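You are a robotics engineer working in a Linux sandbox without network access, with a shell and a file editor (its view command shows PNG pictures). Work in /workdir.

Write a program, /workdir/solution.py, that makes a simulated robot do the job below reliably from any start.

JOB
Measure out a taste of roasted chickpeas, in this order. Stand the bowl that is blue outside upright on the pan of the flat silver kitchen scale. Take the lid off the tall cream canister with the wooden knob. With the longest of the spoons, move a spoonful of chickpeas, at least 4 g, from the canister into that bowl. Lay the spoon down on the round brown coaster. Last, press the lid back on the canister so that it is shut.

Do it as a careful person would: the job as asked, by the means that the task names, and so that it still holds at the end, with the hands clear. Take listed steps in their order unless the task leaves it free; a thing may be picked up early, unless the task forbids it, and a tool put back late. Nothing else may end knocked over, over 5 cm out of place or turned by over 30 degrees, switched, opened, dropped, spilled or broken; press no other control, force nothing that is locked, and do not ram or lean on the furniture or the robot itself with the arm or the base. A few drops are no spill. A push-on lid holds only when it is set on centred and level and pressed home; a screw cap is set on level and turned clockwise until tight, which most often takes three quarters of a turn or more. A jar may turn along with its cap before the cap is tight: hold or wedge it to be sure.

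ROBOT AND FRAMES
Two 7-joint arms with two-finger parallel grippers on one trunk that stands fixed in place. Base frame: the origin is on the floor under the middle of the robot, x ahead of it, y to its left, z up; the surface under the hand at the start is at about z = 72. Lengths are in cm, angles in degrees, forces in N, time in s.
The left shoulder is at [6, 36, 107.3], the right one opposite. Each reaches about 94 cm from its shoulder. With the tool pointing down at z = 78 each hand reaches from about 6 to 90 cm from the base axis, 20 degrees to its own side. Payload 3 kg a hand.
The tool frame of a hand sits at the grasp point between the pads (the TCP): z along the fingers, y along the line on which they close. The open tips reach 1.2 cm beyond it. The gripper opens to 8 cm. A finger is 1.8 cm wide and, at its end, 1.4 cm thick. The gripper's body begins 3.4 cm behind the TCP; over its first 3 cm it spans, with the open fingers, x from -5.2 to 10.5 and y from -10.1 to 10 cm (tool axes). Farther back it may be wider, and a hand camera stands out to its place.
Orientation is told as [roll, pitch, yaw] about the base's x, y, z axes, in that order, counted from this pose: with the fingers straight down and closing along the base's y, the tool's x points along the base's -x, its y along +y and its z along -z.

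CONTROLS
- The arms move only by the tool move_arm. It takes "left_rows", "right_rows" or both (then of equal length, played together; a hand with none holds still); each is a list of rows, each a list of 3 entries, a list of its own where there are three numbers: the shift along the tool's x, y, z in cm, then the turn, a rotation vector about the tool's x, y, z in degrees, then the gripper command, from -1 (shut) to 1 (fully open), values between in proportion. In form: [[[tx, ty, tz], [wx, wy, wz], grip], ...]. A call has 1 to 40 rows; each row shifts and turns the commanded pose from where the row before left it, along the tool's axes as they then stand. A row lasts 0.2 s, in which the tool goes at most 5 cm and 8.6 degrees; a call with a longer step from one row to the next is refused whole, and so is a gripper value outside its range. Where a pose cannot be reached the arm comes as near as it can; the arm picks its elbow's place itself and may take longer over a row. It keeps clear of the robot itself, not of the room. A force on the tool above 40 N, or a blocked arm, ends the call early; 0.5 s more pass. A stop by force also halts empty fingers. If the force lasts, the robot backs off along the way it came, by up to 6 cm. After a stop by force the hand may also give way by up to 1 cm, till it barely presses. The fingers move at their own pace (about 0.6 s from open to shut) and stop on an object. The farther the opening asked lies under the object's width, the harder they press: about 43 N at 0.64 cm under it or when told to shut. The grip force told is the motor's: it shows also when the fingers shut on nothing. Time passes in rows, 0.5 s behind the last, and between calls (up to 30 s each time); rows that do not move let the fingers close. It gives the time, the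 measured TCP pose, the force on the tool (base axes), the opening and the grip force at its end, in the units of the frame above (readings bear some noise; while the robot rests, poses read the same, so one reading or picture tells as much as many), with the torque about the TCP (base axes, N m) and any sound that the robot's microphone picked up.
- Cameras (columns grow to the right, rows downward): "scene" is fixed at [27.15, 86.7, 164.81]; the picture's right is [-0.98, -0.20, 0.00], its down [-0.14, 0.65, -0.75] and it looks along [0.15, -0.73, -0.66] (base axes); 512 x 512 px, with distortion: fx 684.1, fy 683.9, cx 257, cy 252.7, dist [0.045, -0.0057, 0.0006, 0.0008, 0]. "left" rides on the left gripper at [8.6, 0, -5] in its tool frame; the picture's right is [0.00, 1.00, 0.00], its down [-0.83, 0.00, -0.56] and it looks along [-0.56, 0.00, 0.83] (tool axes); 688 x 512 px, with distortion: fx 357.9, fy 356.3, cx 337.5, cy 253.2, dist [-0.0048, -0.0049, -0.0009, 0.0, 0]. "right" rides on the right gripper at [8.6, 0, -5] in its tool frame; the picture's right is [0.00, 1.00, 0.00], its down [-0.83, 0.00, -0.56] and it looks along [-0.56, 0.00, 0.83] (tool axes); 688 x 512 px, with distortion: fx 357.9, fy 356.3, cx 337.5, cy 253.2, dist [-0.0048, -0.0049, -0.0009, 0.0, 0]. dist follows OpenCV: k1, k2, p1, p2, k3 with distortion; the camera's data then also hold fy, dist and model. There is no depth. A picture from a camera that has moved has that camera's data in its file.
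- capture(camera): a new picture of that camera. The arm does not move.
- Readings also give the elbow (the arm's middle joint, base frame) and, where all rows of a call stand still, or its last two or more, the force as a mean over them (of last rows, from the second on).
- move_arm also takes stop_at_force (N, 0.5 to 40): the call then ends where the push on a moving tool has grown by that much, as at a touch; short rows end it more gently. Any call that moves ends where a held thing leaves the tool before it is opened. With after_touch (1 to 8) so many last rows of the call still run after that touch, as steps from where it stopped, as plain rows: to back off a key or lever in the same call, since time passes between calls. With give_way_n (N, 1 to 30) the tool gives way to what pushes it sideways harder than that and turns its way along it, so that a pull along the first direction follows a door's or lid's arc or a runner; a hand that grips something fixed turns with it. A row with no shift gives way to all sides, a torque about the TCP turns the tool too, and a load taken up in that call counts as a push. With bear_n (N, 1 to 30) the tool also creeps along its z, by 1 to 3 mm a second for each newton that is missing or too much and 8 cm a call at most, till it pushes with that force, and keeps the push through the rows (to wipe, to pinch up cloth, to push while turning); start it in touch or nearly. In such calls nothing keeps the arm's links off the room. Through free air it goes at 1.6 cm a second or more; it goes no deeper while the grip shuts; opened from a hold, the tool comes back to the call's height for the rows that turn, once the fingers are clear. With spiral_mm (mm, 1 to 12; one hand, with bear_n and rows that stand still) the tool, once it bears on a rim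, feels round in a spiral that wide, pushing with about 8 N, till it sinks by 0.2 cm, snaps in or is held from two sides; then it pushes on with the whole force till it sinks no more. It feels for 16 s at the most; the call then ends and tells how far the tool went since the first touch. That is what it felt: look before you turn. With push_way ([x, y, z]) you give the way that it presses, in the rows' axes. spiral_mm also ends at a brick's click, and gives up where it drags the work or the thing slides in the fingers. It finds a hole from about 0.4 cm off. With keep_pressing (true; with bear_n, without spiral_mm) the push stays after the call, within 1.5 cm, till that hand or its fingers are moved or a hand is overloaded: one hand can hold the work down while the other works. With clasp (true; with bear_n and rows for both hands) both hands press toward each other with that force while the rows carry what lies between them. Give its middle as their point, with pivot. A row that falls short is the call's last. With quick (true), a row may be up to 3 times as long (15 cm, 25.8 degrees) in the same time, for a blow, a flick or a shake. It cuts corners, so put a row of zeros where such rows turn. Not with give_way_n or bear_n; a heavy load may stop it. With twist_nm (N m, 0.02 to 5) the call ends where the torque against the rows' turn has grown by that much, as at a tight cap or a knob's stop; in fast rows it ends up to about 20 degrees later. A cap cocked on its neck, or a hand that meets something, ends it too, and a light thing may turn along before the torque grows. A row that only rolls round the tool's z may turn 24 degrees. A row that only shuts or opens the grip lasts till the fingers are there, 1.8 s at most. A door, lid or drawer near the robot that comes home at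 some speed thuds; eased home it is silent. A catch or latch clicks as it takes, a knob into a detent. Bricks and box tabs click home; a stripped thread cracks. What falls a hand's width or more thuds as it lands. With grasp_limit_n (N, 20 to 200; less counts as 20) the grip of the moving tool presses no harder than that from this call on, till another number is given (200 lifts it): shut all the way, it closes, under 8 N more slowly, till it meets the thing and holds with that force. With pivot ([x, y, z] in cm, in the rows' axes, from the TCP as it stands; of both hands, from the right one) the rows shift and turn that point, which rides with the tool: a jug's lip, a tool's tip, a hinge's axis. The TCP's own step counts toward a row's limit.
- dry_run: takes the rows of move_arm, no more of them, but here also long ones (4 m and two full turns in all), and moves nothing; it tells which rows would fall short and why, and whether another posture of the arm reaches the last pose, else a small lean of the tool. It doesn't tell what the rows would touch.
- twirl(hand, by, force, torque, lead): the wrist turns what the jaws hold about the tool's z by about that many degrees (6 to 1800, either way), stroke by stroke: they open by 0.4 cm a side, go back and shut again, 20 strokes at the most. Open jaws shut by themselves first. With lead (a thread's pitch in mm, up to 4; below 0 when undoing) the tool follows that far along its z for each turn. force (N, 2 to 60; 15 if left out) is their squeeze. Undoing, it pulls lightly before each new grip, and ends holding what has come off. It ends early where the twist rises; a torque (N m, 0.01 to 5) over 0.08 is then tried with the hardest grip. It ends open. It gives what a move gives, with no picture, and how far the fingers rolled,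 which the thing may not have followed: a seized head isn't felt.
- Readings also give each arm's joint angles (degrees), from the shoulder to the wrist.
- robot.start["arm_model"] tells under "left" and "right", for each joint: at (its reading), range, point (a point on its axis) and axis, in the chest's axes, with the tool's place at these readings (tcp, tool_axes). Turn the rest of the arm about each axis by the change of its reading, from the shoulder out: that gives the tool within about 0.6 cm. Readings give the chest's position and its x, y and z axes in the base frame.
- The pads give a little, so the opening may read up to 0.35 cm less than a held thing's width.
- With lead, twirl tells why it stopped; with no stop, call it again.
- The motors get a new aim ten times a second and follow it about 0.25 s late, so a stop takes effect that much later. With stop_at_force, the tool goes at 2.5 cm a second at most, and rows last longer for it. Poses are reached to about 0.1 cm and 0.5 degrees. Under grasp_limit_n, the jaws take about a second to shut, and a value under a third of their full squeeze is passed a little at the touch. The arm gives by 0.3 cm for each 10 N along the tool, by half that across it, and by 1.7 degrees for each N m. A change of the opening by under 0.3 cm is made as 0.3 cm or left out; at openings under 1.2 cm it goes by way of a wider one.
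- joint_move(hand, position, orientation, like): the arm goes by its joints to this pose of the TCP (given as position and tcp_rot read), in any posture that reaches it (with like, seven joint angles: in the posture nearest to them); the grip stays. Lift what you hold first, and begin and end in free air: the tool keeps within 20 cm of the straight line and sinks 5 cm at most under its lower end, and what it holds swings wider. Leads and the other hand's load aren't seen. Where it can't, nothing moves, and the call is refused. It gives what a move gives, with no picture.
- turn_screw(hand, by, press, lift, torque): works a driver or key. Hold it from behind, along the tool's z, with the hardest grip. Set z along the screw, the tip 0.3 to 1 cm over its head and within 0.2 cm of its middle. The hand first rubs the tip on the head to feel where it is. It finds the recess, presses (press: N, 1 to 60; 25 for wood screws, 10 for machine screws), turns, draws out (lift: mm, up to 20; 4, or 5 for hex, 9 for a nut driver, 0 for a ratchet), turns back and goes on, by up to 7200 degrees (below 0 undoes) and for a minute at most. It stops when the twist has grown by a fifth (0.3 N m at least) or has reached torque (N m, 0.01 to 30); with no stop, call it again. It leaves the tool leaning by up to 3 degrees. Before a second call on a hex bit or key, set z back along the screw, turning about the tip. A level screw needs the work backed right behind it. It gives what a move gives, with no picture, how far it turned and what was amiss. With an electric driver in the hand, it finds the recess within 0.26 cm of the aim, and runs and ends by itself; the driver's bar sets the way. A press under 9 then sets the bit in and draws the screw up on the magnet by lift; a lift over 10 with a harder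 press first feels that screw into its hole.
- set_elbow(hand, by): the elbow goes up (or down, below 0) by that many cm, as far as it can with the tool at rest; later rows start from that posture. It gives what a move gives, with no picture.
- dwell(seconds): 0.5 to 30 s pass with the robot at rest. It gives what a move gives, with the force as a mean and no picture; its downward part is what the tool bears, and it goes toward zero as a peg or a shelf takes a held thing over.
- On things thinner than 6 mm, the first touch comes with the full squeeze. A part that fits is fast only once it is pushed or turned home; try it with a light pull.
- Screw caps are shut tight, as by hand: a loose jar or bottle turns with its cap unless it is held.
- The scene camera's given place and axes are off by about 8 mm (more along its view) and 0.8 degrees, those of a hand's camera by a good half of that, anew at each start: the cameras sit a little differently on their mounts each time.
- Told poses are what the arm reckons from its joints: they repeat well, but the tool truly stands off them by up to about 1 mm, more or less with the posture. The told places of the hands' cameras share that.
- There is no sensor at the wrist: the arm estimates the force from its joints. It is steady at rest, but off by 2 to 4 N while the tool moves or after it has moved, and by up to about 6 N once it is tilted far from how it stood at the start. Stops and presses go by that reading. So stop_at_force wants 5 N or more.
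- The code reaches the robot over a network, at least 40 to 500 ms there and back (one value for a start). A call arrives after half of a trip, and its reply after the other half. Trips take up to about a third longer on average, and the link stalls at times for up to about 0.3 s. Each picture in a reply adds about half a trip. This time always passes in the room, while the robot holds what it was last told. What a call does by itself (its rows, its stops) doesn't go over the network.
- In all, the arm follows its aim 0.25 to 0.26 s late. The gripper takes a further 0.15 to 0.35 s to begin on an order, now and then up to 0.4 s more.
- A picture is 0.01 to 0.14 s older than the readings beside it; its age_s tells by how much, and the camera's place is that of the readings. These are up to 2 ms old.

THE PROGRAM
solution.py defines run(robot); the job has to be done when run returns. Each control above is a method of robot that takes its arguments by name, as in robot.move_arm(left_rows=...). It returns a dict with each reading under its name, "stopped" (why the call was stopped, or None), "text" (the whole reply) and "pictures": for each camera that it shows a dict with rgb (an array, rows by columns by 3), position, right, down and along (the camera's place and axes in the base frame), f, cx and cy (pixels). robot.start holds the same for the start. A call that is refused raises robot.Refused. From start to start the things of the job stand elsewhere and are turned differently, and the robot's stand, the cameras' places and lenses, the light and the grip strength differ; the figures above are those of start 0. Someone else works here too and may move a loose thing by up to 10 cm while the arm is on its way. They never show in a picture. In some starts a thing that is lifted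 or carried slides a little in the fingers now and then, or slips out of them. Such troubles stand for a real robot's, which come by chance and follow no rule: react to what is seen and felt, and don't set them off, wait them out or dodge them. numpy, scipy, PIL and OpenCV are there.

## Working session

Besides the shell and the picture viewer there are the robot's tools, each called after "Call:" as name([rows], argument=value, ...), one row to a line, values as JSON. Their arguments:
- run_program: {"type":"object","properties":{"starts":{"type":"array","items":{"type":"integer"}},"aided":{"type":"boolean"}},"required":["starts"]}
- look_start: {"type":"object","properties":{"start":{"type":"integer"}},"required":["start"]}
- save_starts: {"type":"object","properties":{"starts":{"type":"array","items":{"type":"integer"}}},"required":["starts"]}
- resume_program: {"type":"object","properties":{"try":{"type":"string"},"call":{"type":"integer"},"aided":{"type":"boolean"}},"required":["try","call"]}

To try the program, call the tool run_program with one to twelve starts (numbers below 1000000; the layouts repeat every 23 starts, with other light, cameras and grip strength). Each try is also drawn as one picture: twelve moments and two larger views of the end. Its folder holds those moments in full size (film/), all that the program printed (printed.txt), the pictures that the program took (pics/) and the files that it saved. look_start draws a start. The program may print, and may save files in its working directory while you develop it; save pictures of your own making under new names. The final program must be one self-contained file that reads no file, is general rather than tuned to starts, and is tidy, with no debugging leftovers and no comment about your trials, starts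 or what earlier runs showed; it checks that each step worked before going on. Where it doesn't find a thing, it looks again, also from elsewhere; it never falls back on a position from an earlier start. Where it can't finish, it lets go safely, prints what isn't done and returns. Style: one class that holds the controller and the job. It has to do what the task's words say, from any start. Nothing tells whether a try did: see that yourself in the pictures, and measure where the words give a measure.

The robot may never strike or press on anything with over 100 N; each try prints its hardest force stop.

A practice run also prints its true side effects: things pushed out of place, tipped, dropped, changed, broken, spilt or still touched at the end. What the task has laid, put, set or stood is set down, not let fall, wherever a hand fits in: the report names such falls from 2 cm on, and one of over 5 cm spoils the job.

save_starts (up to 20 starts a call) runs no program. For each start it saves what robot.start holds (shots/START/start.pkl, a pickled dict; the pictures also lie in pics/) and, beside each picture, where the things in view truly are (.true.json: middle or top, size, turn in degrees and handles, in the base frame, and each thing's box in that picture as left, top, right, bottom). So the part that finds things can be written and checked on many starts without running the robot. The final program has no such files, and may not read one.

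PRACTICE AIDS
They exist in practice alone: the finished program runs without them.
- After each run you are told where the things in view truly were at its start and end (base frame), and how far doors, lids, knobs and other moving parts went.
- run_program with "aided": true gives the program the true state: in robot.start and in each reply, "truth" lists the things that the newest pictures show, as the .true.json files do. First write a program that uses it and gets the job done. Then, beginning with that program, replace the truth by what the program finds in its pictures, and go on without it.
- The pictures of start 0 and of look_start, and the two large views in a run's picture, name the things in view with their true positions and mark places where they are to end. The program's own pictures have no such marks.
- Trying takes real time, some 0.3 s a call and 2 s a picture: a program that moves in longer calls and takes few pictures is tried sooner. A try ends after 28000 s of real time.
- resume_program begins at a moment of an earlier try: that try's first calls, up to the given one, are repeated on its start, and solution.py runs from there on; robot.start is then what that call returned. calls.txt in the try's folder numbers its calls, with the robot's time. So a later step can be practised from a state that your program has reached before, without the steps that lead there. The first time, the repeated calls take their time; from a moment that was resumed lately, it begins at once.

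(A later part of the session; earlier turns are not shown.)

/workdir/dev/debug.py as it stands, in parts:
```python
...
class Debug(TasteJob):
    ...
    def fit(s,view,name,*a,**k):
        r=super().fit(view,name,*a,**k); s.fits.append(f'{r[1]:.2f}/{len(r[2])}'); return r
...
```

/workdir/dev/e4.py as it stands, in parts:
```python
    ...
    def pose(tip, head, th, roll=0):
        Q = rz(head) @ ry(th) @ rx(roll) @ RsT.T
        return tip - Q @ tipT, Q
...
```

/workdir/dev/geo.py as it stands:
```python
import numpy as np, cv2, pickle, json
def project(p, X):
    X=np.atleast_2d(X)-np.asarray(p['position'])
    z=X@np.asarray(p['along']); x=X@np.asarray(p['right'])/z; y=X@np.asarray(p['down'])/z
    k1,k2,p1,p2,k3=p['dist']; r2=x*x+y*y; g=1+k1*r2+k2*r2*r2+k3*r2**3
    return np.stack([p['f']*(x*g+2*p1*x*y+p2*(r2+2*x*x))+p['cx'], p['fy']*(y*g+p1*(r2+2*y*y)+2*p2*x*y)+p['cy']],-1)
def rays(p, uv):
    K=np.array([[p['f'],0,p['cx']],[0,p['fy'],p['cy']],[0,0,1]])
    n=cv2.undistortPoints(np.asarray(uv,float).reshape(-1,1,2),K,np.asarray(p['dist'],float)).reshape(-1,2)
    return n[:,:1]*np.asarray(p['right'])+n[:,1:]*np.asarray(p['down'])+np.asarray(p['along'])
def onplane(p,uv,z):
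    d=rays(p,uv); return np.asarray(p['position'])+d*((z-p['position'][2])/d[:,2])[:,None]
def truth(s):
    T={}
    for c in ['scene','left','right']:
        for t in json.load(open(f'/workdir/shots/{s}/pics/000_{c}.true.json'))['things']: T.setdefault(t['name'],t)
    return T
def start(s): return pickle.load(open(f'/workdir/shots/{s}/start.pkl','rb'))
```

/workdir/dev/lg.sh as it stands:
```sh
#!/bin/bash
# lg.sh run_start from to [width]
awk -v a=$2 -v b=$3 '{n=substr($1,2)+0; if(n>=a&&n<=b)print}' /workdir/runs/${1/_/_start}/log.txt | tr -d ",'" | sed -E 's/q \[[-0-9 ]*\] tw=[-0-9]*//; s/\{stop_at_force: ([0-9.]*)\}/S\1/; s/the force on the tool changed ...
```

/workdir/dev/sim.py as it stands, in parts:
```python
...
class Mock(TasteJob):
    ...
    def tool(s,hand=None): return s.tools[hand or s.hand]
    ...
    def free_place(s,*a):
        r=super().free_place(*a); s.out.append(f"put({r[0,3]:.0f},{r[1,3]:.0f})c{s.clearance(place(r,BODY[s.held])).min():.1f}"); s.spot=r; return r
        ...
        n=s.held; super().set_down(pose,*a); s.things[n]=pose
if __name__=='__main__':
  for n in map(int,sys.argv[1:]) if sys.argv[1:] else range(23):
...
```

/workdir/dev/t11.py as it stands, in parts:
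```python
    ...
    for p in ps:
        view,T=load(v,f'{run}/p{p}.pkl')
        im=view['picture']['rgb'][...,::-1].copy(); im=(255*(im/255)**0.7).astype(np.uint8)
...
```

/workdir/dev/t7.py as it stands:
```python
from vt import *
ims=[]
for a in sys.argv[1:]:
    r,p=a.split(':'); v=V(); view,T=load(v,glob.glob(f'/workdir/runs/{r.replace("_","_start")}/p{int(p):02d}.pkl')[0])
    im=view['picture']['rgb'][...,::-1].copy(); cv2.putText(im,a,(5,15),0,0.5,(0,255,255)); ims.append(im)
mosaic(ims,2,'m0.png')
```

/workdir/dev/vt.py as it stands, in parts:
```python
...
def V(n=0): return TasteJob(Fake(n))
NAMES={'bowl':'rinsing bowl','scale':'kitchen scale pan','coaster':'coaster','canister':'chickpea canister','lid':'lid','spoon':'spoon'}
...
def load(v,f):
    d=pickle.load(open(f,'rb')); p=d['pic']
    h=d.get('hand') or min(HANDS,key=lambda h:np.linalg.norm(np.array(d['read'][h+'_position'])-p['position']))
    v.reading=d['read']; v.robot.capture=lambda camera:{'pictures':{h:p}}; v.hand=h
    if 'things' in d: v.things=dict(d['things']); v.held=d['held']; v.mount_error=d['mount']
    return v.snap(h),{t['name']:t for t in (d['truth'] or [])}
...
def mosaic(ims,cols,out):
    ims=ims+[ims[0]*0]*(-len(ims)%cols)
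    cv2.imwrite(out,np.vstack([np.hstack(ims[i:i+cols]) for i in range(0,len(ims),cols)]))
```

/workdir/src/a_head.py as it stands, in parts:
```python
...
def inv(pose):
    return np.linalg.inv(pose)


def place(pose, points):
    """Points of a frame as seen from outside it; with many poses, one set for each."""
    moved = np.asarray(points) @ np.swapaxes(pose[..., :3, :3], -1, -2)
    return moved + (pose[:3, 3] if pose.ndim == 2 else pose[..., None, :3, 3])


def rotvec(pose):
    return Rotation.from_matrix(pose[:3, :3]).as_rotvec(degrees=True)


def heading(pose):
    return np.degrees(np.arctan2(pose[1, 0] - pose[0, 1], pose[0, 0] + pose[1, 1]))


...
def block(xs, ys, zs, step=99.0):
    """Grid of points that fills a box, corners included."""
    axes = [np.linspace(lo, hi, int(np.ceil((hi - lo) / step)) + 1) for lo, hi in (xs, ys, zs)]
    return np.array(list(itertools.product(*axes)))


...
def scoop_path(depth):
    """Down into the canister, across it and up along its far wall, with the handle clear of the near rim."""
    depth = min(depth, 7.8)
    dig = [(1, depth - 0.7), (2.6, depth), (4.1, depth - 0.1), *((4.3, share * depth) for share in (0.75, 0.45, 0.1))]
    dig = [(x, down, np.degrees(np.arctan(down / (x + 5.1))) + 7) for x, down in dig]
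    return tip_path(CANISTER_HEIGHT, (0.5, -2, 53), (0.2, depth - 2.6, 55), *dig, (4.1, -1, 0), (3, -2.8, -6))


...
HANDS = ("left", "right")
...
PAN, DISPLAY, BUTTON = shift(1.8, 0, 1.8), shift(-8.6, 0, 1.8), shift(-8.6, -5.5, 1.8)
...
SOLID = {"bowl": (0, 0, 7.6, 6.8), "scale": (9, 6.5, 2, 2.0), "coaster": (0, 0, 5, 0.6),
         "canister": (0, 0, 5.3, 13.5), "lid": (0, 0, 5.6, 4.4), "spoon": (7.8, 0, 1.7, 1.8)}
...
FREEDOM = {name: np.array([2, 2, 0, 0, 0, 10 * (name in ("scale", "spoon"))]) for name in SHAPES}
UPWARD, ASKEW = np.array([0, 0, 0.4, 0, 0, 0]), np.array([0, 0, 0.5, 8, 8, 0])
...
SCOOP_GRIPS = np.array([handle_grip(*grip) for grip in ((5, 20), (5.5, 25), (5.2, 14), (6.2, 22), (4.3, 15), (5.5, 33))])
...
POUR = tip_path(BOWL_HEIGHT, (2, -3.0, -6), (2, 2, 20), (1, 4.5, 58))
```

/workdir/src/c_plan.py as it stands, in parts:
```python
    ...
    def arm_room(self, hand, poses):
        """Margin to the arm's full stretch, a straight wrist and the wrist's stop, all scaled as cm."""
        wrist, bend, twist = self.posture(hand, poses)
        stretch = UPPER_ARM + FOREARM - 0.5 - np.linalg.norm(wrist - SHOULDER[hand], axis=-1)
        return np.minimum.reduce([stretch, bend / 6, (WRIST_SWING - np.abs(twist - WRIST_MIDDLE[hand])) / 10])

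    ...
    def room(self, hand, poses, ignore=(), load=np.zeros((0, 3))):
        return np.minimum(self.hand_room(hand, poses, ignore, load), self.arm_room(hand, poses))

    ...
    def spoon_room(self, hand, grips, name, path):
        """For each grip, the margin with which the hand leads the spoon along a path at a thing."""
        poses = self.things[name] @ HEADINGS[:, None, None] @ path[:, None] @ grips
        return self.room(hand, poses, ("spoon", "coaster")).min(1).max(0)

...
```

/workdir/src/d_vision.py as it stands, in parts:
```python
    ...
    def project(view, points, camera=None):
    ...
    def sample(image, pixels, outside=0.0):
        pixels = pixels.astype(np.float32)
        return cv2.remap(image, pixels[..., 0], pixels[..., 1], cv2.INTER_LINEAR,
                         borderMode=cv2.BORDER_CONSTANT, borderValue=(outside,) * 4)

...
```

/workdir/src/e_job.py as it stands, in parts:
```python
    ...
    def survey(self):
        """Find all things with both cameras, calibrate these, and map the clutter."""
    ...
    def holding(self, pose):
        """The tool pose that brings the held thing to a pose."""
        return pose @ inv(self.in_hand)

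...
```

View /workdir/runs/010_start50/film.png

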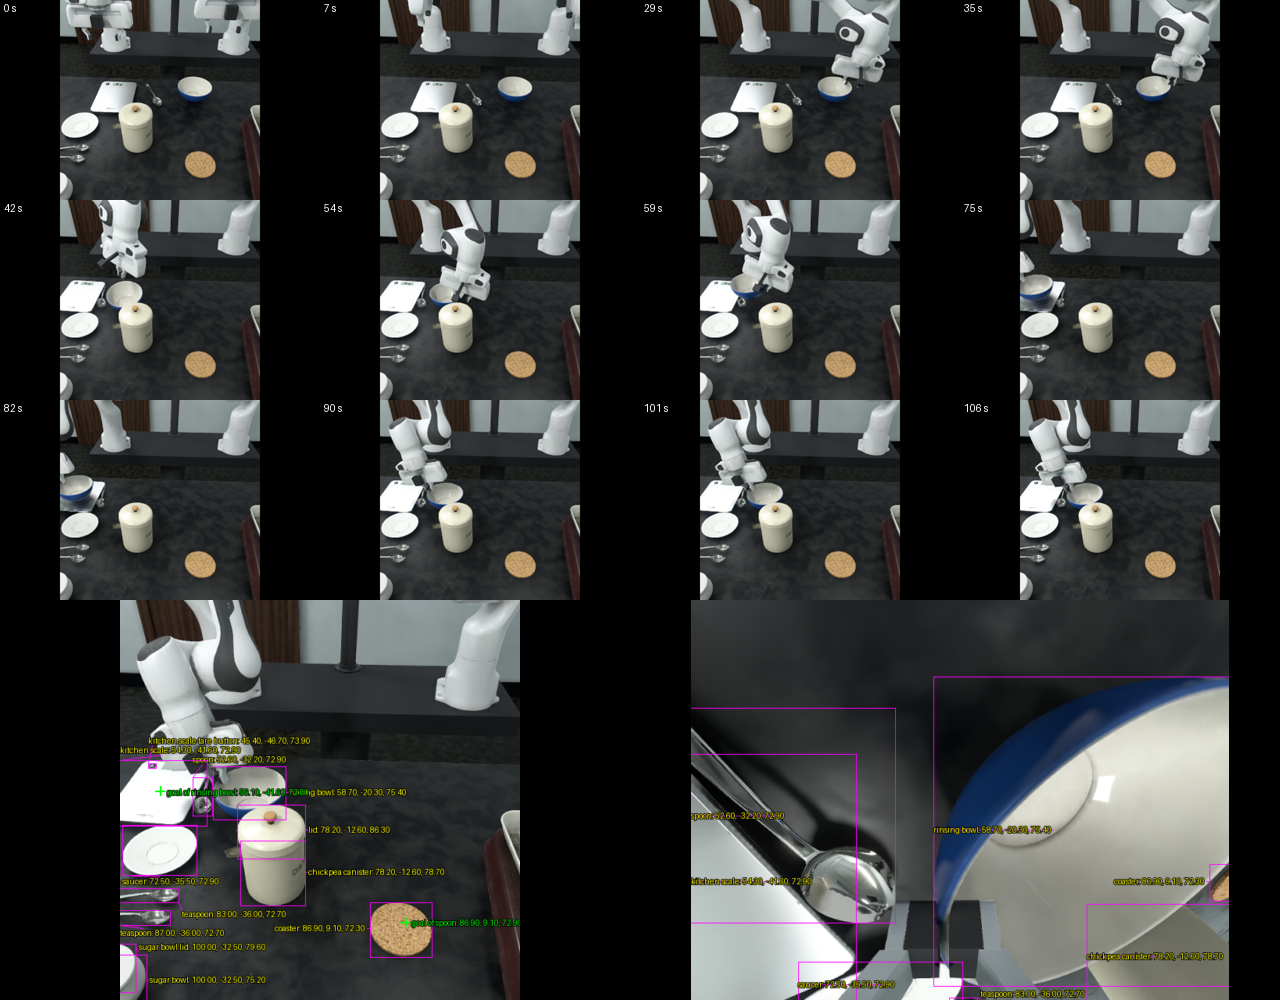

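```bash
cd /workdir; dev/lg.sh 010_51 17 100 140 | grep -vE "look.*True.*moved=0" | grep -vE "mv .* w (3.5|2.6|4.6)[0-9]* $" | sed -E 's/d=0\.[01][0-9]?\/0\.[0-9] //; s/F \[[^]]*\]//'
```

```text
[17 34s] mv l 3 [45.73 23.27 77.82]  w 0.91 
[18 34s] grasp p09 bowl True [0.88/83 0.90/84] err=[0.13 -0.14 0.0] tilt=0/1 in_hand [-0.02 -5.33 7.06] bias [ 0.04 -0.1 0.01] [-0.7 -0.3 0.
[19 35s] mv l 4 [45.78 23.23 81.19]  w 0.94 
[20 35s] hold p10 bowl [0.00/14 0.76/84] [-0.04 -0.14 0.16] [-5.1 0.4 0. ] err=[0.36 -0.28 -0.22] tilt=5/4
[21 36s] mv l 22 [45.73 18.44 82.23] d=39.57/95.2  w 0.0 row 3 (left hand): the held thing left the tool; the commanded pose
[21 36s] ERROR the bowl slipped out of the fingers [stand_bowl:933 hover:889 carry:879 travel:306 go:270 move:267 play:244 send:1119 send:23
[21 36s] RECOVER 
[22 38s] mv l 3 [45.72 18.46 82.23]  w 2.59 
[23 40s] mv l 6 [45.73 18.45 90.26]  w 2.59 
[24 40s] look p11 bowl True [0.04/14 0.93/233 0.52/123] moved=3.67 err=[0.12 -0.21 0.0] tilt=0/0
[31 50s] mv l 3 [45.36 21.16 77.79]  w 1.05 
[32 50s] grasp p14 bowl True [0.78/71 0.90/81] err=[0.15 -0.04 -0.1] tilt=0/1 in_hand [-0.24 -5.36 7.02] bias [-0.02 -0.21 -0.02] [-1.6 -0. 
[33 52s] mv l 4 [45.31 21.14 81.14]  w 1.08 
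[34 52s] hold p15 bowl [0.00/10 0.86/93] [ 0.01 -0.13 0.08] [-5.7 -0.1 0.1] err=[0.32 -0.39 -0.05] tilt=6/5
[35 57s] mv l 21 [41.31 -21.03 81.42]  w 1.08 
[36 57s] hold p16 bowl [0.61/67 0.74/80] [ 0.06 -0.02 -0.01] [-0.3 -0.2 0. ] err=[-0.32 -0.27 -0.06] tilt=1/0
[38 58s] mv l 2 [40.96 -21.08 81.39]  w 1.08 
[39 61s] mv l 12 S6 [41.1 -21.14 79.51] d=1.40/0.4  w 1.05 row 10 (left hand): FORCE
[44 68s] display p19 nan
[44 68s] STEP open_canister
[45 71s] mv l 15 [68.03 3.49 101.05]  w 4.55 
[47 72s] mv l 2 [68.08 3.27 98.07]  w 4.55 
[48 76s] mv l 15 S7.0 [68.11 3.31 91.03]  w 4.55 
[50 78s] mv l 9 S7.0 [68.13 3.26 88.07]  w 4.55 
[51 80s] mv l 3 [68.14 3.25 88.04]  w 1.99 pop 
[52 80s] grasp p22 lid True [0.61/83 0.61/83] err=[0.03 -0.13 0.0] tilt=0/0 in_hand [0.02 0.3 3.94] bias [-0. -0. 0.09] [-0.2 0.1 -0. ]
[53 82s] mv l 7 [68.18 3.25 90.54]  w 1.99 
[54 82s] hold p23 lid [0.76/103 0.73/98] [-0. 0. 0.] [ 0. -0. -0.] err=[0.28 -0.21 0.0] tilt=0/0
[55 88s] mv l 25 [36.55 24.5 77.75]  w 1.99 
[56 88s] hold p24 lid [0.80/113 0.84/126] [-0. 0. 0.] [ 0. -0. -0.] err=[0.24 -0.16 0.01] tilt=0/0
[57 91s] mv l 12 S6 [36.59 24.41 75.93] d=1.49/0.2  w 1.99 row 8 (left hand): FORCE
[58 92s] mv l 3 [36.57 24.41 75.93]  w 4.58 
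[59 95s] mv l 10 [36.57 24.37 88.95]  w 4.58 
[61 98s] mv l 12 [62.27 5.92 98.85]  w 4.58 
[62 98s] fill p26 5.0
[62 98s] STEP serve
[63 103s] mv l 20 [31.86 51.86 115.2] d=0.28/0.2  w 4.58 
[69 117s] mv r 10 S5 [33.45 3.18 73.47] d=0.44/0.2  w 2.66 row 10 (right hand): FORCE
[71 119s] mv r 3 [33.43 3.2 73.66]  w 0.98 
[72 119s] grasp p29 spoon True [0.98/179 0.98/180] err=[0.16 0.0 0.0] tilt=0/0 yaw=-1 in_hand [3.65 0.02 3.1 ] bias [0.01 0. 0.15] [ 0. -0.8
[73 121s] mv r 4 [33.38 3.2 76.59]  w 0.98 
[74 121s] hold p30 spoon [0.97/180 0.96/178] [ 0. -0. 0.] [-0. -0. 0.] err=[0.1 -0.02 0.02] tilt=0/0 yaw=-0
[75 122s] mv r 22 [33.46 3.23 82.66] d=28.78/83.7  w 0.0 row 3 (right hand): the held thing left the tool; the commanded po
[75 122s] ERROR the spoon slipped out of the fingers [serve:1003 scoop:979 hover:889 carry:879 travel:306 go:270 move:267 play:244 send:1119
[75 122s] RECOVER 
[76 124s] mv r 3 [33.44 3.24 82.67]  w 2.59 
[77 126s] mv r 6 [33.45 3.21 90.64]  w 2.59 
[79 127s] mv r 3 [33.09 2.93 86.43]  w 2.59 
[81 128s] mv r 2 [33.11 2.85 83.33]  w 2.59 
[82 132s] mv r 14 S7.0 [33.13 2.81 76.35]  w 2.59 
[84 134s] mv r 10 S5 [32.61 2.46 73.48] d=0.59/0.1  w 2.62 row 10 (right hand): FORCE
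[85 135s] mv r 1 [32.62 2.45 73.63]  w 2.59 
[86 137s] mv r 3 [32.61 2.45 73.63]  w 0.98 
[87 137s] grasp p34 spoon True [0.96/182 0.99/183] err=[0.08 -0.01 -0.16] tilt=10/4 yaw=-0 in_hand [3.59 0.04 3.18] bias [ 0.01 -0. -0.22] [
[88 138s] mv r 4 [32.64 2.51 76.66]  w 0.0 row 4 (right hand): the held thing left the tool; the commanded pose 
[88 138s] ERROR the spoon slipped out of the fingers [serve:1002 take_spoon:971 rise:277 go:270 move:267 play:244 send:1119 send:237]
[88 138s] RECOVER 
[89 140s] mv r 3 [32.64 2.51 76.66]  w 2.59 
[90 142s] mv r 6 [32.63 2.43 84.64]  w 2.59 
[92 143s] mv r 2 [32.4 2.27 86.56]  w 2.59 
[94 144s] mv r 2 [32.3 2.29 83.5]  w 2.59 
[95 148s] mv r 14 S7.0 [32.33 2.28 76.5]  w 2.59 
[97 150s] mv r 10 S5 [32.36 2.22 73.46] d=0.43/0.3  w 2.59 row 10 (right hand): FORCE
[98 151s] mv r 1 [32.39 2.23 73.62]  w 2.59 
[99 153s] mv r 3 [32.39 2.23 73.62]  w 0.98 
[100 153s] grasp p38 spoon True [0.97/175 0.98/180] err=[0.13 0.03 0.0] tilt=0/0 yaw=0 in_hand [3.61 0.01 3.02] bias [0.02 0. 0.16] [ 0. -0.
```

```bash
cd /workdir; dev/lg.sh 010_46 17 210 150 | grep -E "hold|grasp|ERROR|STEP|left the|moved=[1-9]|False" | sed -E 's/d=0\.[01][0-9]?\/0\.[0-9] //; s/F \[[^]]*\]//; s/in_hand.*//'
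```

```text
[21 42s] grasp p10 bowl False [0.88/283] err=[-0.53 -0.08 0.0] tilt=0/0 
[29 53s] grasp p13 bowl True [0.61/71 0.83/95] err=[-0.45 0.01 0.0] tilt=0/0 
[31 55s] hold p14 bowl [0.00/12 0.66/90] [-0.11 0.14 0.24] [ 5.1 -0.4 -0. ] err=[-0.49 -0.2 -0.24] tilt=6/6
[33 60s] hold p15 bowl [0.36/49 0.75/97] [ 0.02 -0.03 -0.15] [-0.6 -0.3 -0. ] err=[-0.43 -0.09 -0.0] tilt=1/1
[41 72s] STEP open_canister
[49 85s] grasp p21 lid True [0.77/115 0.83/110] err=[-0.13 0.49 0.0] tilt=0/1 
[51 87s] hold p22 lid [0.83/110 0.79/119] [-0. -0. 0.] [-0. -0. -0.] err=[-0.27 0.5 0.08] tilt=0/1
[53 92s] hold p23 lid [0.83/110 0.82/127] [-0. -0. 0.] [-0. -0. -0.] err=[-0.55 0.34 -0.0] tilt=0/1
[59 103s] STEP serve
[64 113s] look p27 spoon True [0.00/1 0.57/133 0.25/64 0.62/145] moved=9.50 err=[-4.17 -3.93 0.0] tilt=0/17 yaw=168
[66 116s] look p28 spoon True [0.38/64 0.64/122 0.39/72 0.20/38] moved=5.76 err=[0.04 -0.01 0.0] tilt=0/17 yaw=-2
[66 116s] ERROR the spoons handle is blocked [serve:1002 take_spoon:970 take:811 plan:967]
[78 144s] grasp p31 spoon True [0.82/127 0.81/123] err=[0.08 -0.05 0.0] tilt=0/17 yaw=-3 
[81 148s] hold p32 spoon [0.83/125 0.87/133] [0. 0. 0.] [0. 0. 0.] err=[-0.36 0.66 0.01] tilt=0/17 yaw=-8
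[85 155s] ERROR the spoons handle is blocked [serve:1002 take_spoon:970 take:811 plan:967]
[93 174s] look p35 spoon True [0.94/259] moved=1.28 err=[1.23 1.19 -0.09] tilt=13/17 yaw=-2
[95 176s] look p36 spoon True [0.89/183] moved=1.22 err=[0.16 0.6 -0.09] tilt=13/17 yaw=-1
[105 197s] grasp p39 spoon True [0.71/89 0.67/79] err=[0.29 -0.09 -0.09] tilt=13/15 yaw=-1 
[108 201s] hold p40 spoon [0.58/64 0.81/102] [-0.09 0.38 0.09] [-0. -2.2 -4.2] err=[0.52 -0.54 -0.05] tilt=3/6 yaw=1
[121 221s] grasp p44 spoon True [0.98/183 0.97/181] err=[0.09 0.22 0.0] tilt=0/4 yaw=-2 
[123 223s] hold p45 spoon [0.90/168 0.95/178] [0. 0. 0.] [ 0. 0. -0.] err=[0.22 0.27 -0.04] tilt=0/4 yaw=-1
[125 227s] hold p46 spoon [0.81/153 0.94/175] [-0.02 -0.06 0.05] [ 0. 0.3 -0. ] err=[0.33 0.03 0.05] tilt=7/7 yaw=-0
[126 227s] look p47 canister False [0.38/56 0.49/74] moved=0.00 err=[-0.31 0.33 0.05] tilt=0/0
[135 259s] hold p49 spoon [0.71/134 0.95/185] [ 0.06 -0.01 0.21] [-0. -4. 0.6] err=[0.35 -0.01 0.07] tilt=2/4 yaw=-1
[138 261s] hold p51 spoon [0.96/187 0.95/185] [0. 0. 0.] [ 0. 0. -0.] err=[0.32 0.05 0.17] tilt=6/4 yaw=0
[145 274s] ERROR the scale cant be read so one spoonful may be too little [serve:1010]
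[148 279s] hold p54 spoon [0.96/187 0.98/190] [0. 0. 0.] [ 0. 0. -0.] err=[0.37 0.11 0.07] tilt=6/5 yaw=-0
[156 306s] hold p56 spoon [0.94/180 0.91/176] [0. 0. 0.] [ 0. 0. -0.] err=[0.4 0.01 0.14] tilt=6/4 yaw=0
[163 319s] STEP rest_spoon
[165 325s] hold p59 spoon [0.78/150 0.90/179] [0. 0. 0.] [ 0. 0. -0.] err=[0.33 -0.2 0.38] tilt=2/8 yaw=0
[172 334s] STEP shut_canister
[181 355s] grasp p65 lid True [0.78/125 0.94/125] err=[0.01 0.42 0.0] tilt=0/0 
[183 358s] hold p66 lid [0.93/124 0.94/125] [0. 0. 0.] [-0. 0. -0.] err=[-0.32 0.42 0.06] tilt=0/0
[184 360s] mv r 22 [41.64 14.88 87.85] d=31.60/29.9  w 0.0 row 4 (right hand): the held thing left the tool; the commanded pose i
[184 360s] ERROR the lid slipped out of the fingers [shut_canister:1030 hover:889 carry:879 travel:306 go:270 move:267 play:244 send:1119 send:237]
[195 374s] grasp p70 lid True [0.93/123 0.93/123] err=[-0.04 0.45 0.0] tilt=0/0 
[197 377s] hold p71 lid [0.93/123 0.94/124] [-0. 0. 0.] [-0. 0. 0.] err=[-0.3 0.44 0.06] tilt=0/0
[199 382s] hold p72 lid [0.72/95 0.92/122] [0.09 0.04 0.04] [-0.2 -0.1 -0. ] err=[-0.08 0.55 -0.04] tilt=0/0
[207 397s] STEP withdraw
```

```bash
cd /workdir/dev; cat > t13.py <<'E'
from vt import *
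import re
def crops(pattern,k=14):
    for run in sorted(glob.glob('/workdir/runs/'+pattern)):
        for l in open(run+'/log.txt'):
            m=re.search(r'display p(\d+) (\S+)',l)
            if m:
                v=V(); view,T=load(v,f'{run}/p{m[1]}.pkl'); pose=v.fit(view,'scale',v.things['scale'],FREEDOM['scale']+UPWARD)[0]; pose[2,3]=72
                v.things['scale']=pose
                yield run[-11:].replace('start','')+':'+m[1],m[2],v,view
if __name__=='__main__':
    ims=[]
    for tag,val,v,view in crops(sys.argv[1]):
        g=block((2,-2),(3.5,-3.5),(0,0)) 
        x,y=np.meshgrid(np.linspace(1.6,-1.6,64),np.linspace(3.3,-3.3,132),indexing='ij')
        im=v.sample(view['picture']['rgb'],v.project(view,place(v.things['scale']@DISPLAY,np.dstack([x,y,0*x]))))[...,::-1]
        im=np.pad(im,((14,0),(0,2),(0,0))).copy(); cv2.putText(im,tag+' '+val,(2,11),0,0.4,(0,255,255)); ims.append(im)
    mosaic(ims,9,'m0.png')
E
python3 t13.py '010*'; python3 t7.py 010_46:27 010_46:28 010_46:35 010_46:39 2>&1 >/dev/null; python3 - <<'E'
import cv2; cv2.imwrite('m1.png',cv2.resize(cv2.imread('m0.png'),None,fx=.75,fy=.75,interpolation=cv2.INTER_AREA))
E
python3 t13.py '010*'
```

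```text
(no output)
```

View /workdir/dev/m0.png

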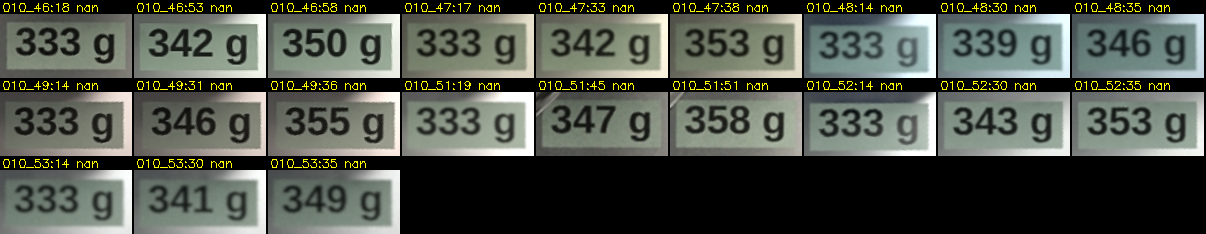

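View /workdir/dev/m1.png

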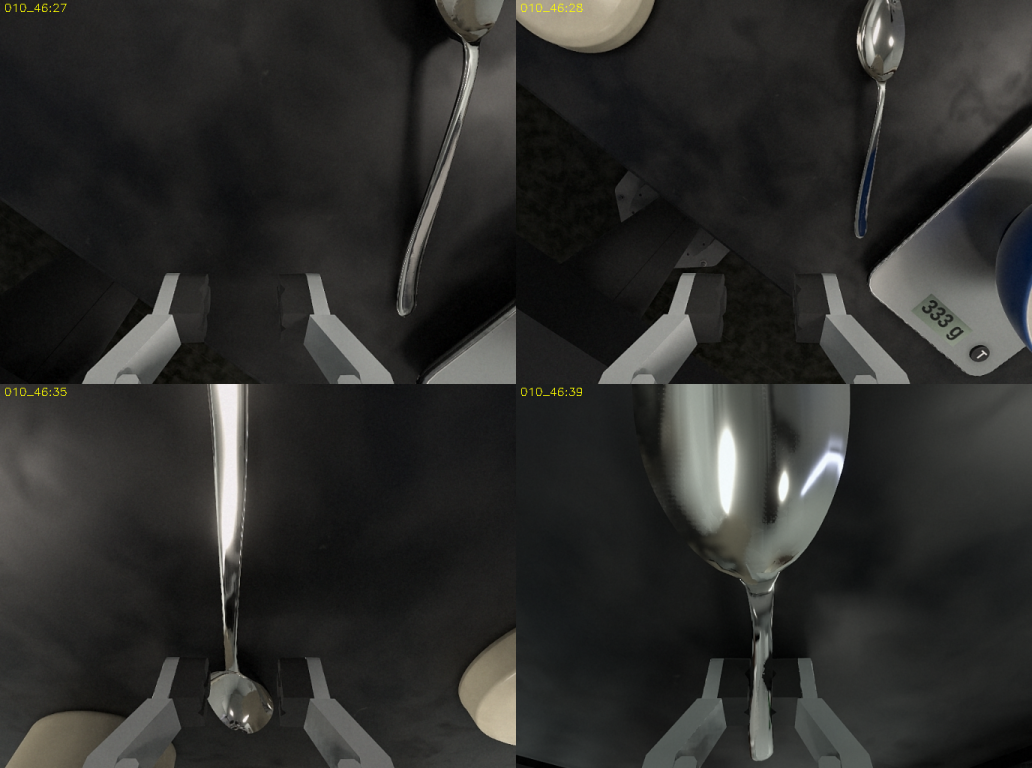

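View /workdir/runs/010_start48/film.png

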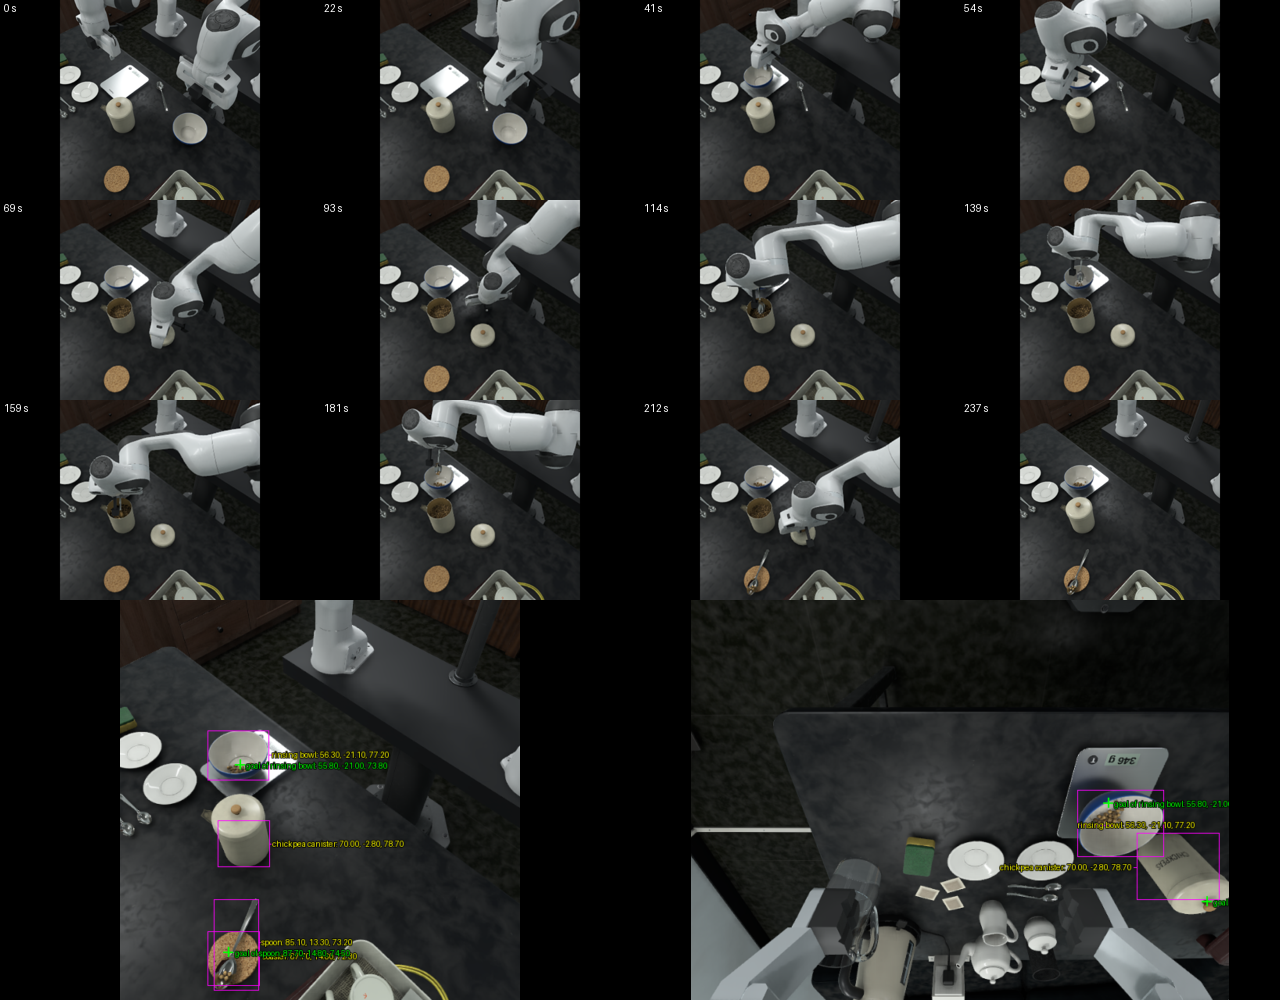

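```bash
cd /workdir/dev; python3 - <<'E'
from vt import *
import re
ims=[]
for run in sorted(glob.glob('/workdir/runs/010*')):
    L=open(run+'/log.txt').read()
    if 'shut_can' not in L: continue
    p=re.findall(r'look p(\d+) spoon',L)[-1]; v=V(); view,T=load(v,f'{run}/p{p}.pkl')
    u=v.project(view,place(v.things['spoon'],(5,0,1))).astype(int); im=np.pad(view['picture']['rgb'][...,::-1],((90,90),(90,90),(0,0)))[u[1]:u[1]+180,u[0]:u[0]+180].copy()
    cv2.putText(im,run[-2:],(2,12),0,0.5,(0,255,255)); ims.append(im)
mosaic(ims,7,'m0.png')
E
./lg.sh 010_46 62 122 130 | sed -E 's/d=0\.[01][0-9]?\/0\.[0-9] //; s/F \[[^]]*\]//; s/in_hand.*//' | grep -vE "^\[[0-9]* [0-9]*s\] mv . [123] |S7"; ./lg.sh 010_48 60 95 | grep hold
```

```text
[64 113s] look p27 spoon True [0.00/1 0.57/133 0.25/64 0.62/145] moved=9.50 err=[-4.17 -3.93 0.0] tilt=0/17 yaw=168
[65 116s] mv r 4 [38.0 -6.61 86.48]  w 2.58 
[66 116s] look p28 spoon True [0.38/64 0.64/122 0.39/72 0.20/38] moved=5.76 err=[0.04 -0.01 0.0] tilt=0/17 yaw=-2
[66 116s] ERROR the spoons handle is blocked [serve:1002 take_spoon:970 take:811 plan:967]
[66 116s] RECOVER 
[68 120s] mv r 6 [38.14 -6.56 94.57]  w 2.58 
[69 127s] mv r 31 [31.93 -52.08 114.95]  w 2.58 
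[70 132s] mv l 23 [48.42 -8.6 86.3]  w 2.63 
[71 132s] look p29 spoon True [0.76/150] moved=0.07 err=[0.1 -0.02 0.0] tilt=0/17 yaw=-1
[74 137s] look p30 spoon True [0.68/183 0.65/178 0.51/99 0.46/102] moved=0.04 err=[0.08 -0.05 0.0] tilt=0/17 yaw=-1
[75 141s] mv l 10 S5 [48.45 -8.73 73.32] d=0.52/0.4  w 2.63 row 10 (left hand): FORCE
[78 144s] grasp p31 spoon True [0.82/127 0.81/123] err=[0.08 -0.05 0.0] tilt=0/17 yaw=-3 
[79 146s] mv l 4 [48.47 -8.72 76.43]  w 0.59 
[80 148s] mv l 7 [49.63 -2.83 75.22]  w 0.59 
[81 148s] hold p32 spoon [0.83/125 0.87/133] [0. 0. 0.] [0. 0. 0.] err=[-0.36 0.66 0.01] tilt=0/17 yaw=-8
[82 150s] mv l 7 S6 [49.71 -2.8 73.44]  w 0.59 
[84 155s] mv l 10 [49.62 -2.85 86.42]  w 2.6 
[85 155s] look p33 spoon True [0.52/117 0.83/162 0.00/15 0.31/46 0.86/166 0.00/19 0.43/72] moved=0.68 err=[0.16 -0.01 -0.09] tilt=
[85 155s] ERROR the spoons handle is blocked [serve:1002 take_spoon:970 take:811 plan:967]
[85 155s] RECOVER 
[87 159s] mv l 6 [49.68 -2.88 94.43]  w 2.6 
[88 164s] mv l 21 [32.26 52.14 115.11] d=0.32/0.2  w 2.6 
[89 169s] mv r 20 [49.6 -2.53 86.21]  w 2.58 
[90 169s] look p34 spoon True [0.91/189] moved=0.56 err=[0.12 0.55 -0.09] tilt=13/17 yaw=-1
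[93 174s] look p35 spoon True [0.94/259] moved=1.28 err=[1.23 1.19 -0.09] tilt=13/17 yaw=-2
[94 176s] mv r 4 [49.62 -2.02 86.25]  w 2.58 
[95 176s] look p36 spoon True [0.89/183] moved=1.22 err=[0.16 0.6 -0.09] tilt=13/17 yaw=-1
[96 181s] mv r 20 [32.22 -52.08 114.97] d=0.24/0.4  w 2.58 
[97 186s] mv l 22 [47.55 -3.49 86.26]  w 2.6 
[98 186s] look p37 spoon True [0.88/158] moved=0.63 err=[0.18 -0.03 -0.09] tilt=13/17 yaw=-1
[101 191s] look p38 spoon True [0.83/189] moved=0.04 err=[0.19 0.01 -0.09] tilt=13/17 yaw=-1
[102 194s] mv l 10 S5 [47.69 -4.07 73.31] d=0.58/0.1  w 2.6 row 10 (left hand): FORCE
[105 197s] grasp p39 spoon True [0.71/89 0.67/79] err=[0.29 -0.09 -0.09] tilt=13/15 yaw=-1 
[106 198s] mv l 4 [47.69 -4.0 76.38]  w 0.78 
[107 201s] mv l 11 [48.62 -3.72 75.42]  w 0.78 
[108 201s] hold p40 spoon [0.58/64 0.81/102] [-0.09 0.38 0.09] [-0. -2.2 -4.2] err=[0.52 -0.54 -0.05] tilt=3/6 yaw=1
[109 204s] mv l 8 S6 [48.18 -3.64 73.73] d=0.23/0.4  w 0.78 row 8 (left hand): FORCE
[111 208s] mv l 10 [48.08 -3.6 86.68] d=0.35/0.2  w 2.58 
[112 208s] look p41 spoon True [0.94/175] moved=0.74 err=[0.19 0.14 0.0] tilt=0/4 yaw=-0
[113 210s] mv l 4 [48.39 -6.2 86.54]  w 2.58 
[114 210s] look p42 spoon True [0.95/190] moved=0.06 err=[0.19 0.2 0.0] tilt=0/4 yaw=-1
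[117 215s] look p43 spoon True [0.96/264] moved=0.01 err=[0.19 0.22 0.0] tilt=0/4 yaw=-1
[118 218s] mv l 10 S5 [48.37 -6.03 73.59] d=0.55/0.2  w 2.58 row 10 (left hand): FORCE
[121 221s] grasp p44 spoon True [0.98/183 0.97/181] err=[0.09 0.22 0.0] tilt=0/4 yaw=-2 
[122 223s] mv l 4 [48.37 -6.0 76.68]  w 0.98 
[62 107s] hold p26 spoon [0.64/116 0.96/175] [ 0.12 -0.17 0.04] [-0. -1.4 0.6] err=[0.35 0.31 -0.19] tilt=5/9 yaw=-1
[70 131s] hold p28 spoon [0.86/158 0.92/170] [ 0. 0. -0.] [-0. 0. -0.] err=[0.44 0.13 -0.2] tilt=6/10 yaw=-0
[80 148s] hold p31 spoon [0.92/167 0.84/165] [ 0. 0. -0.] [-0. 0. -0.] err=[0.36 0.29 0.04] tilt=6/7 yaw=0
[88 172s] hold p33 spoon [0.73/136 0.89/162] [-0.13 0.07 0.04] [ 0. -0.7 -0.5] err=[0.28 0.17 -0.05] tilt=5/6 yaw=0
```

View /workdir/dev/m0.png

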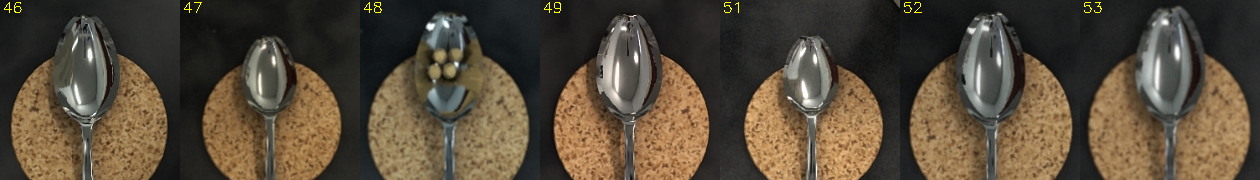

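```bash
cd /workdir/dev; cat > t14.py <<'E'
from vt import *
import re,collections
for run in sorted(glob.glob('/workdir/runs/'+sys.argv[1])):
    res=collections.defaultdict(list); mt=None
    for l in open(run+'/log.txt'):
        m=re.search(r'look p(\d+) (lid|spoon|bowl) True.*moved=0.*err=\[(.*?)\]',l)
        if not m: continue
        d=pickle.load(open(f'{run}/p{m[1]}.pkl','rb')); v=V(); v.reading=d['read']; t=v.tool(d['hand']); mt=d['mount']
        top=place(d['things'][m[2]],(0,0,SOLID[m[2]][3]))
        if t[2,3]-top[2]<4.5: res[d['hand']].append(t[:3,:3].T@np.array(eval(m[3])))
    print(run[-2:],*[f"{h[0]} {np.mean(r,0)[:2].round(2)} mount {mt[h][:3,3].round(2)} {rotvec(mt[h]).round(1)}" for h,r in sorted(res.items())])
E
python3 t14.py '010*'; python3 - <<'E'
from vt import *
v=V(); view,T=load(v,'/workdir/runs/010_start46/p32.pkl'); _,v.clutter,v.table_box,_=pickle.load(open('/workdir/runs/010_start46/survey.pkl','rb'))
v.in_hand=pickle.load(open('/workdir/runs/010_start46/p32.pkl','rb'))['in_hand']; v.fill=4.6
print({k:(p[:2,3].round(0).tolist(),round(heading(p))) for k,p in v.things.items()},v.table_box)
for h in HANDS:
    print(h,v.room(h,v.things['spoon']@SCOOP_GRIPS,('spoon','coaster')).round(1),v.arm_room(h,v.things['spoon']@SCOOP_GRIPS).round(1), v.spoon_room(h,SCOOP_GRIPS,'canister',scoop_path(6.9)[1:]).round(1),v.spoon_room(h,SCOOP_GRIPS,'bowl',POUR).round(1))
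    p=v.free_place(h,SCOOP_GRIPS[0]); print(p[:2,3],heading(p),v.room(h,(p@SCOOP_GRIPS[0])[None]),v.room(v.hand,v.holding(p)[None]))
E
```

```text
46 l [0.19 0.15] mount [ 0.42 -0.19 -0.22] [-0.   0.   0.2] r [-0.46  0.22] mount [ 0.67  0.36 -0.04] [ 0.4 -0.5  0. ]
47 l [0.06 0.01] mount [ 0.25 -0.34 -0.73] [-0.2  0.  -0.2] r [0.   0.01] mount [-0.23  0.31 -0.21] [ 0.4 -0.2  0.3]
48 l [0.08 0.05] mount [-0.32  0.53  0.07] [-0.1 -0.2  0.2]
49 l [0.04 0.2 ] mount [ 0.66 -0.36 -0.57] [-0.  -0.3  0. ]
50 r [0.05 0.34] mount [ 0.5  -0.14  0.35] [ 0.   0.3 -0.2]
51 l [-0.12  0.34] mount [0.13 0.06 0.52] [ 0.3 -0.4 -0.1] r [ 0.03 -0.03] mount [ 0.16  0.21 -0.87] [0.3 0.2 0.1]
52 l [0.02 0.14] mount [ 0.09 -0.38  0.27] [-0.6 -0.3  0.3]
53 l [-0.02  0.15] mount [-0.3   0.23 -0.25] [-0.4 -0.3 -0.2]
{'bowl': ([51.0, -26.0], -15), 'scale': ([49.0, -26.0], 0), 'coaster': ([68.0, 12.0], 0), 'spoon': ([49.0, -2.0], 30), 'lid': ([42.0, 15.0], 30), 'canister': ([67.0, -2.0], 0)} (array([ 34.32502747, -34.13096074]), array([72.80666459, 22.15773035]))
left [3.6 3.6 3.7 3.7 3.6 3.4] [4.5 5.1 4.  4.7 4.1 6.2] [1.6 1.2 0.3 0.6 1.1 1.2] [2.6 2.5 2.1 2.2 2.3 2.7]
[48.75564139 -2.3156136 ] 29.999999999999996 [2.63842853] [3.20626449]
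right [2.7 2.6 2.8 2.9 2.5 1.9] [2.7 2.6 2.8 2.9 2.5 1.9] [1.6 1.2 0.3 0.6 1.1 1.2] [3.3 2.8 2.3 2.2 3.3 2.8]
[48.75564139 -2.3156136 ] 29.999999999999996 [2.63842853] [3.20626449]
```

```bash
cd /workdir/dev; cat > t15.py <<'E'
# true slide of the held thing: error of the rigid model, and of the tracked model, in the tool's frame
from vt import *
import re
C={'bowl':3.4,'lid':2.2,'spoon':.9}
for run in sorted(glob.glob('/workdir/runs/'+sys.argv[1])):
    out=''
    L=open(run+'/log.txt').read().split('\n')
    for l in L:
        m=re.search(r'(hold|grasp) p(\d+) (\w+) (True|\[)',l)
        if not m or m[3] not in sys.argv[2:]: continue
        d=pickle.load(open(f'{run}/p{m[2]}.pkl','rb')); v=V(); v.reading=d['read']; t=v.tool(d['hand']); T={x['name']:x for x in d['truth']}.get(NAMES[m[3]])
        if not T: continue
        c=place(inv(t),np.array(T['centre']))
        if m[1]=='grasp': c0=c; out+=f'\n {run[-2:]} {m[3]}:'; continue
        e=re.search(r'err=\[(.*?)\] tilt=(\S+)',l); e3=t[:3,:3].T@np.array(eval(e[1]))
        out+=f" p{m[2]}({c[0]-c0[0]:.1f} {c[1]-c0[1]:.1f} {c[2]-c0[2]:.1f}|{e3[2]:.1f} {e[2]})"
    print(out.strip('\n').replace('-0.0','0').replace('0.0','0').replace('0.','.'))
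E
python3 t15.py '010*' spoon lid
```

```text
 46 lid: p22(0 .1 .1|-.1 0/1) p23(.1 0 0|0 0/1)
 46 spoon: p32(0 -.1 0|0 0/17)
 46 spoon: p40(0 -.1 .1|.2 3/6)
 46 spoon: p45(0 0 0|.1 0/4) p46(0 -.1 0|.1 7/7) p49(-.2 0 .5|.1 2/4) p51(-.2 .1 .6|0 6/4) p54(-.2 0 .5|.1 6/5) p56(-.3 0 .5|.1 6/4) p59(-.4 .1 .8|-.2 2/8)
 46 lid: p66(0 0 .1|-.1 0/0)
 46 lid: p71(0 0 .1|-.1 0/0) p72(.1 0 0|0 0/0)
 47 lid: p21(0 -.1 .1|-.1 0/0) p22(0 -.1 .1|0 3/4)
 47 spoon: p28(0 0 0|.1 0/0) p29(-.3 -.1 .6|0 2/2) p31(-.9 -.1 1.1|0 3/5) p34(-.8 0 1.1|0 6/6) p36(-1.4 -.1 1.5|-.3 6/5) p39(-1.8 -.1 1.6|-.5 2/13)
 47 lid: p46(0 0 0|0 0/0) p47(0 0 0|0 0/0)
 48 lid: p18(0 -.1 .1|-.1 0/0) p19(-.1 0 .1|0 5/5)
 48 spoon: p25(-.1 0 0|.3 3/0) p26(-.2 0 0|.4 5/9) p28(-.1 -.1 0|.4 6/10) p31(-.3 0 .3|.2 6/7) p33(-.3 .1 .3|.2 5/6) p36(-.3 .1 .4|.2 2/3)
 48 lid: p43(0 0 0|-.1 0/0) p44(0 -.1 .2|-.1 4/5)
 49 lid: p18(0 0 .1|-.1 0/0) p19(0 0 0|0 0/0)
 49 spoon: p25(0 -.1 -.1|.1 0/1) p26(0 .1 0|0 6/6) p29(0 0 0|.1 7/5) p32(0 .1 .1|.1 6/5) p34(-.2 .1 .4|.1 3/2) p37(-.3 0 .4|.1 2/1)
 49 lid: p44(0 0 0|0 0/0) p45(-.1 0 0|0 0/0)

 51 lid: p23(0 .1 0|0 0/0) p24(0 .1 0|0 0/0)
 51 spoon: p30(0 0 0|0 0/0)
 51 spoon:
 51 spoon: p39(.1 0 .1|0 0/0) p40(-.1 .1 .2|0 4/4) p43(-.1 0 .2|0 6/5) p46(-.1 .1 .2|-.1 6/5) p49(-1.0 .1 1.6|-.3 9/15) p52(-1.5 0 1.9|.2 10/11)
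 51 lid: p59(-.1 0 0|0 0/0) p60(-.1 0 -.1|.1 0/0)
 52 lid: p18(0 .1 0|0 0/0) p19(0 0 0|0 0/0)
 52 spoon: p25(.1 0 0|0 0/0) p26(0 0 .1|0 6/6) p28(0 .1 .4|-.3 6/4) p31(-.1 .1 .3|0 5/4) p33(-.1 .1 .3|0 6/5) p36(-.4 0 .5|0 0/5)
 52 lid: p43(0 0 0|0 0/0) p44(.1 0 0|0 0/0)
 53 lid: p18(0 -.1 -.1|0 0/0) p19(.1 0 0|-.1 0/0)
 53 spoon: p25(0 -.1 0|0 0/0) p26(-.1 -.2 .1|0 6/6) p28(0 -.1 .1|-.1 6/6) p31(-.1 -.1 0|.2 4/6) p33(0 -.1 .1|.2 6/7) p36(-.1 -.1 .1|.2 3/3)
 53 lid: p43(0 0 0|0 0/0) p44(0 0 0|0 1/0)
```

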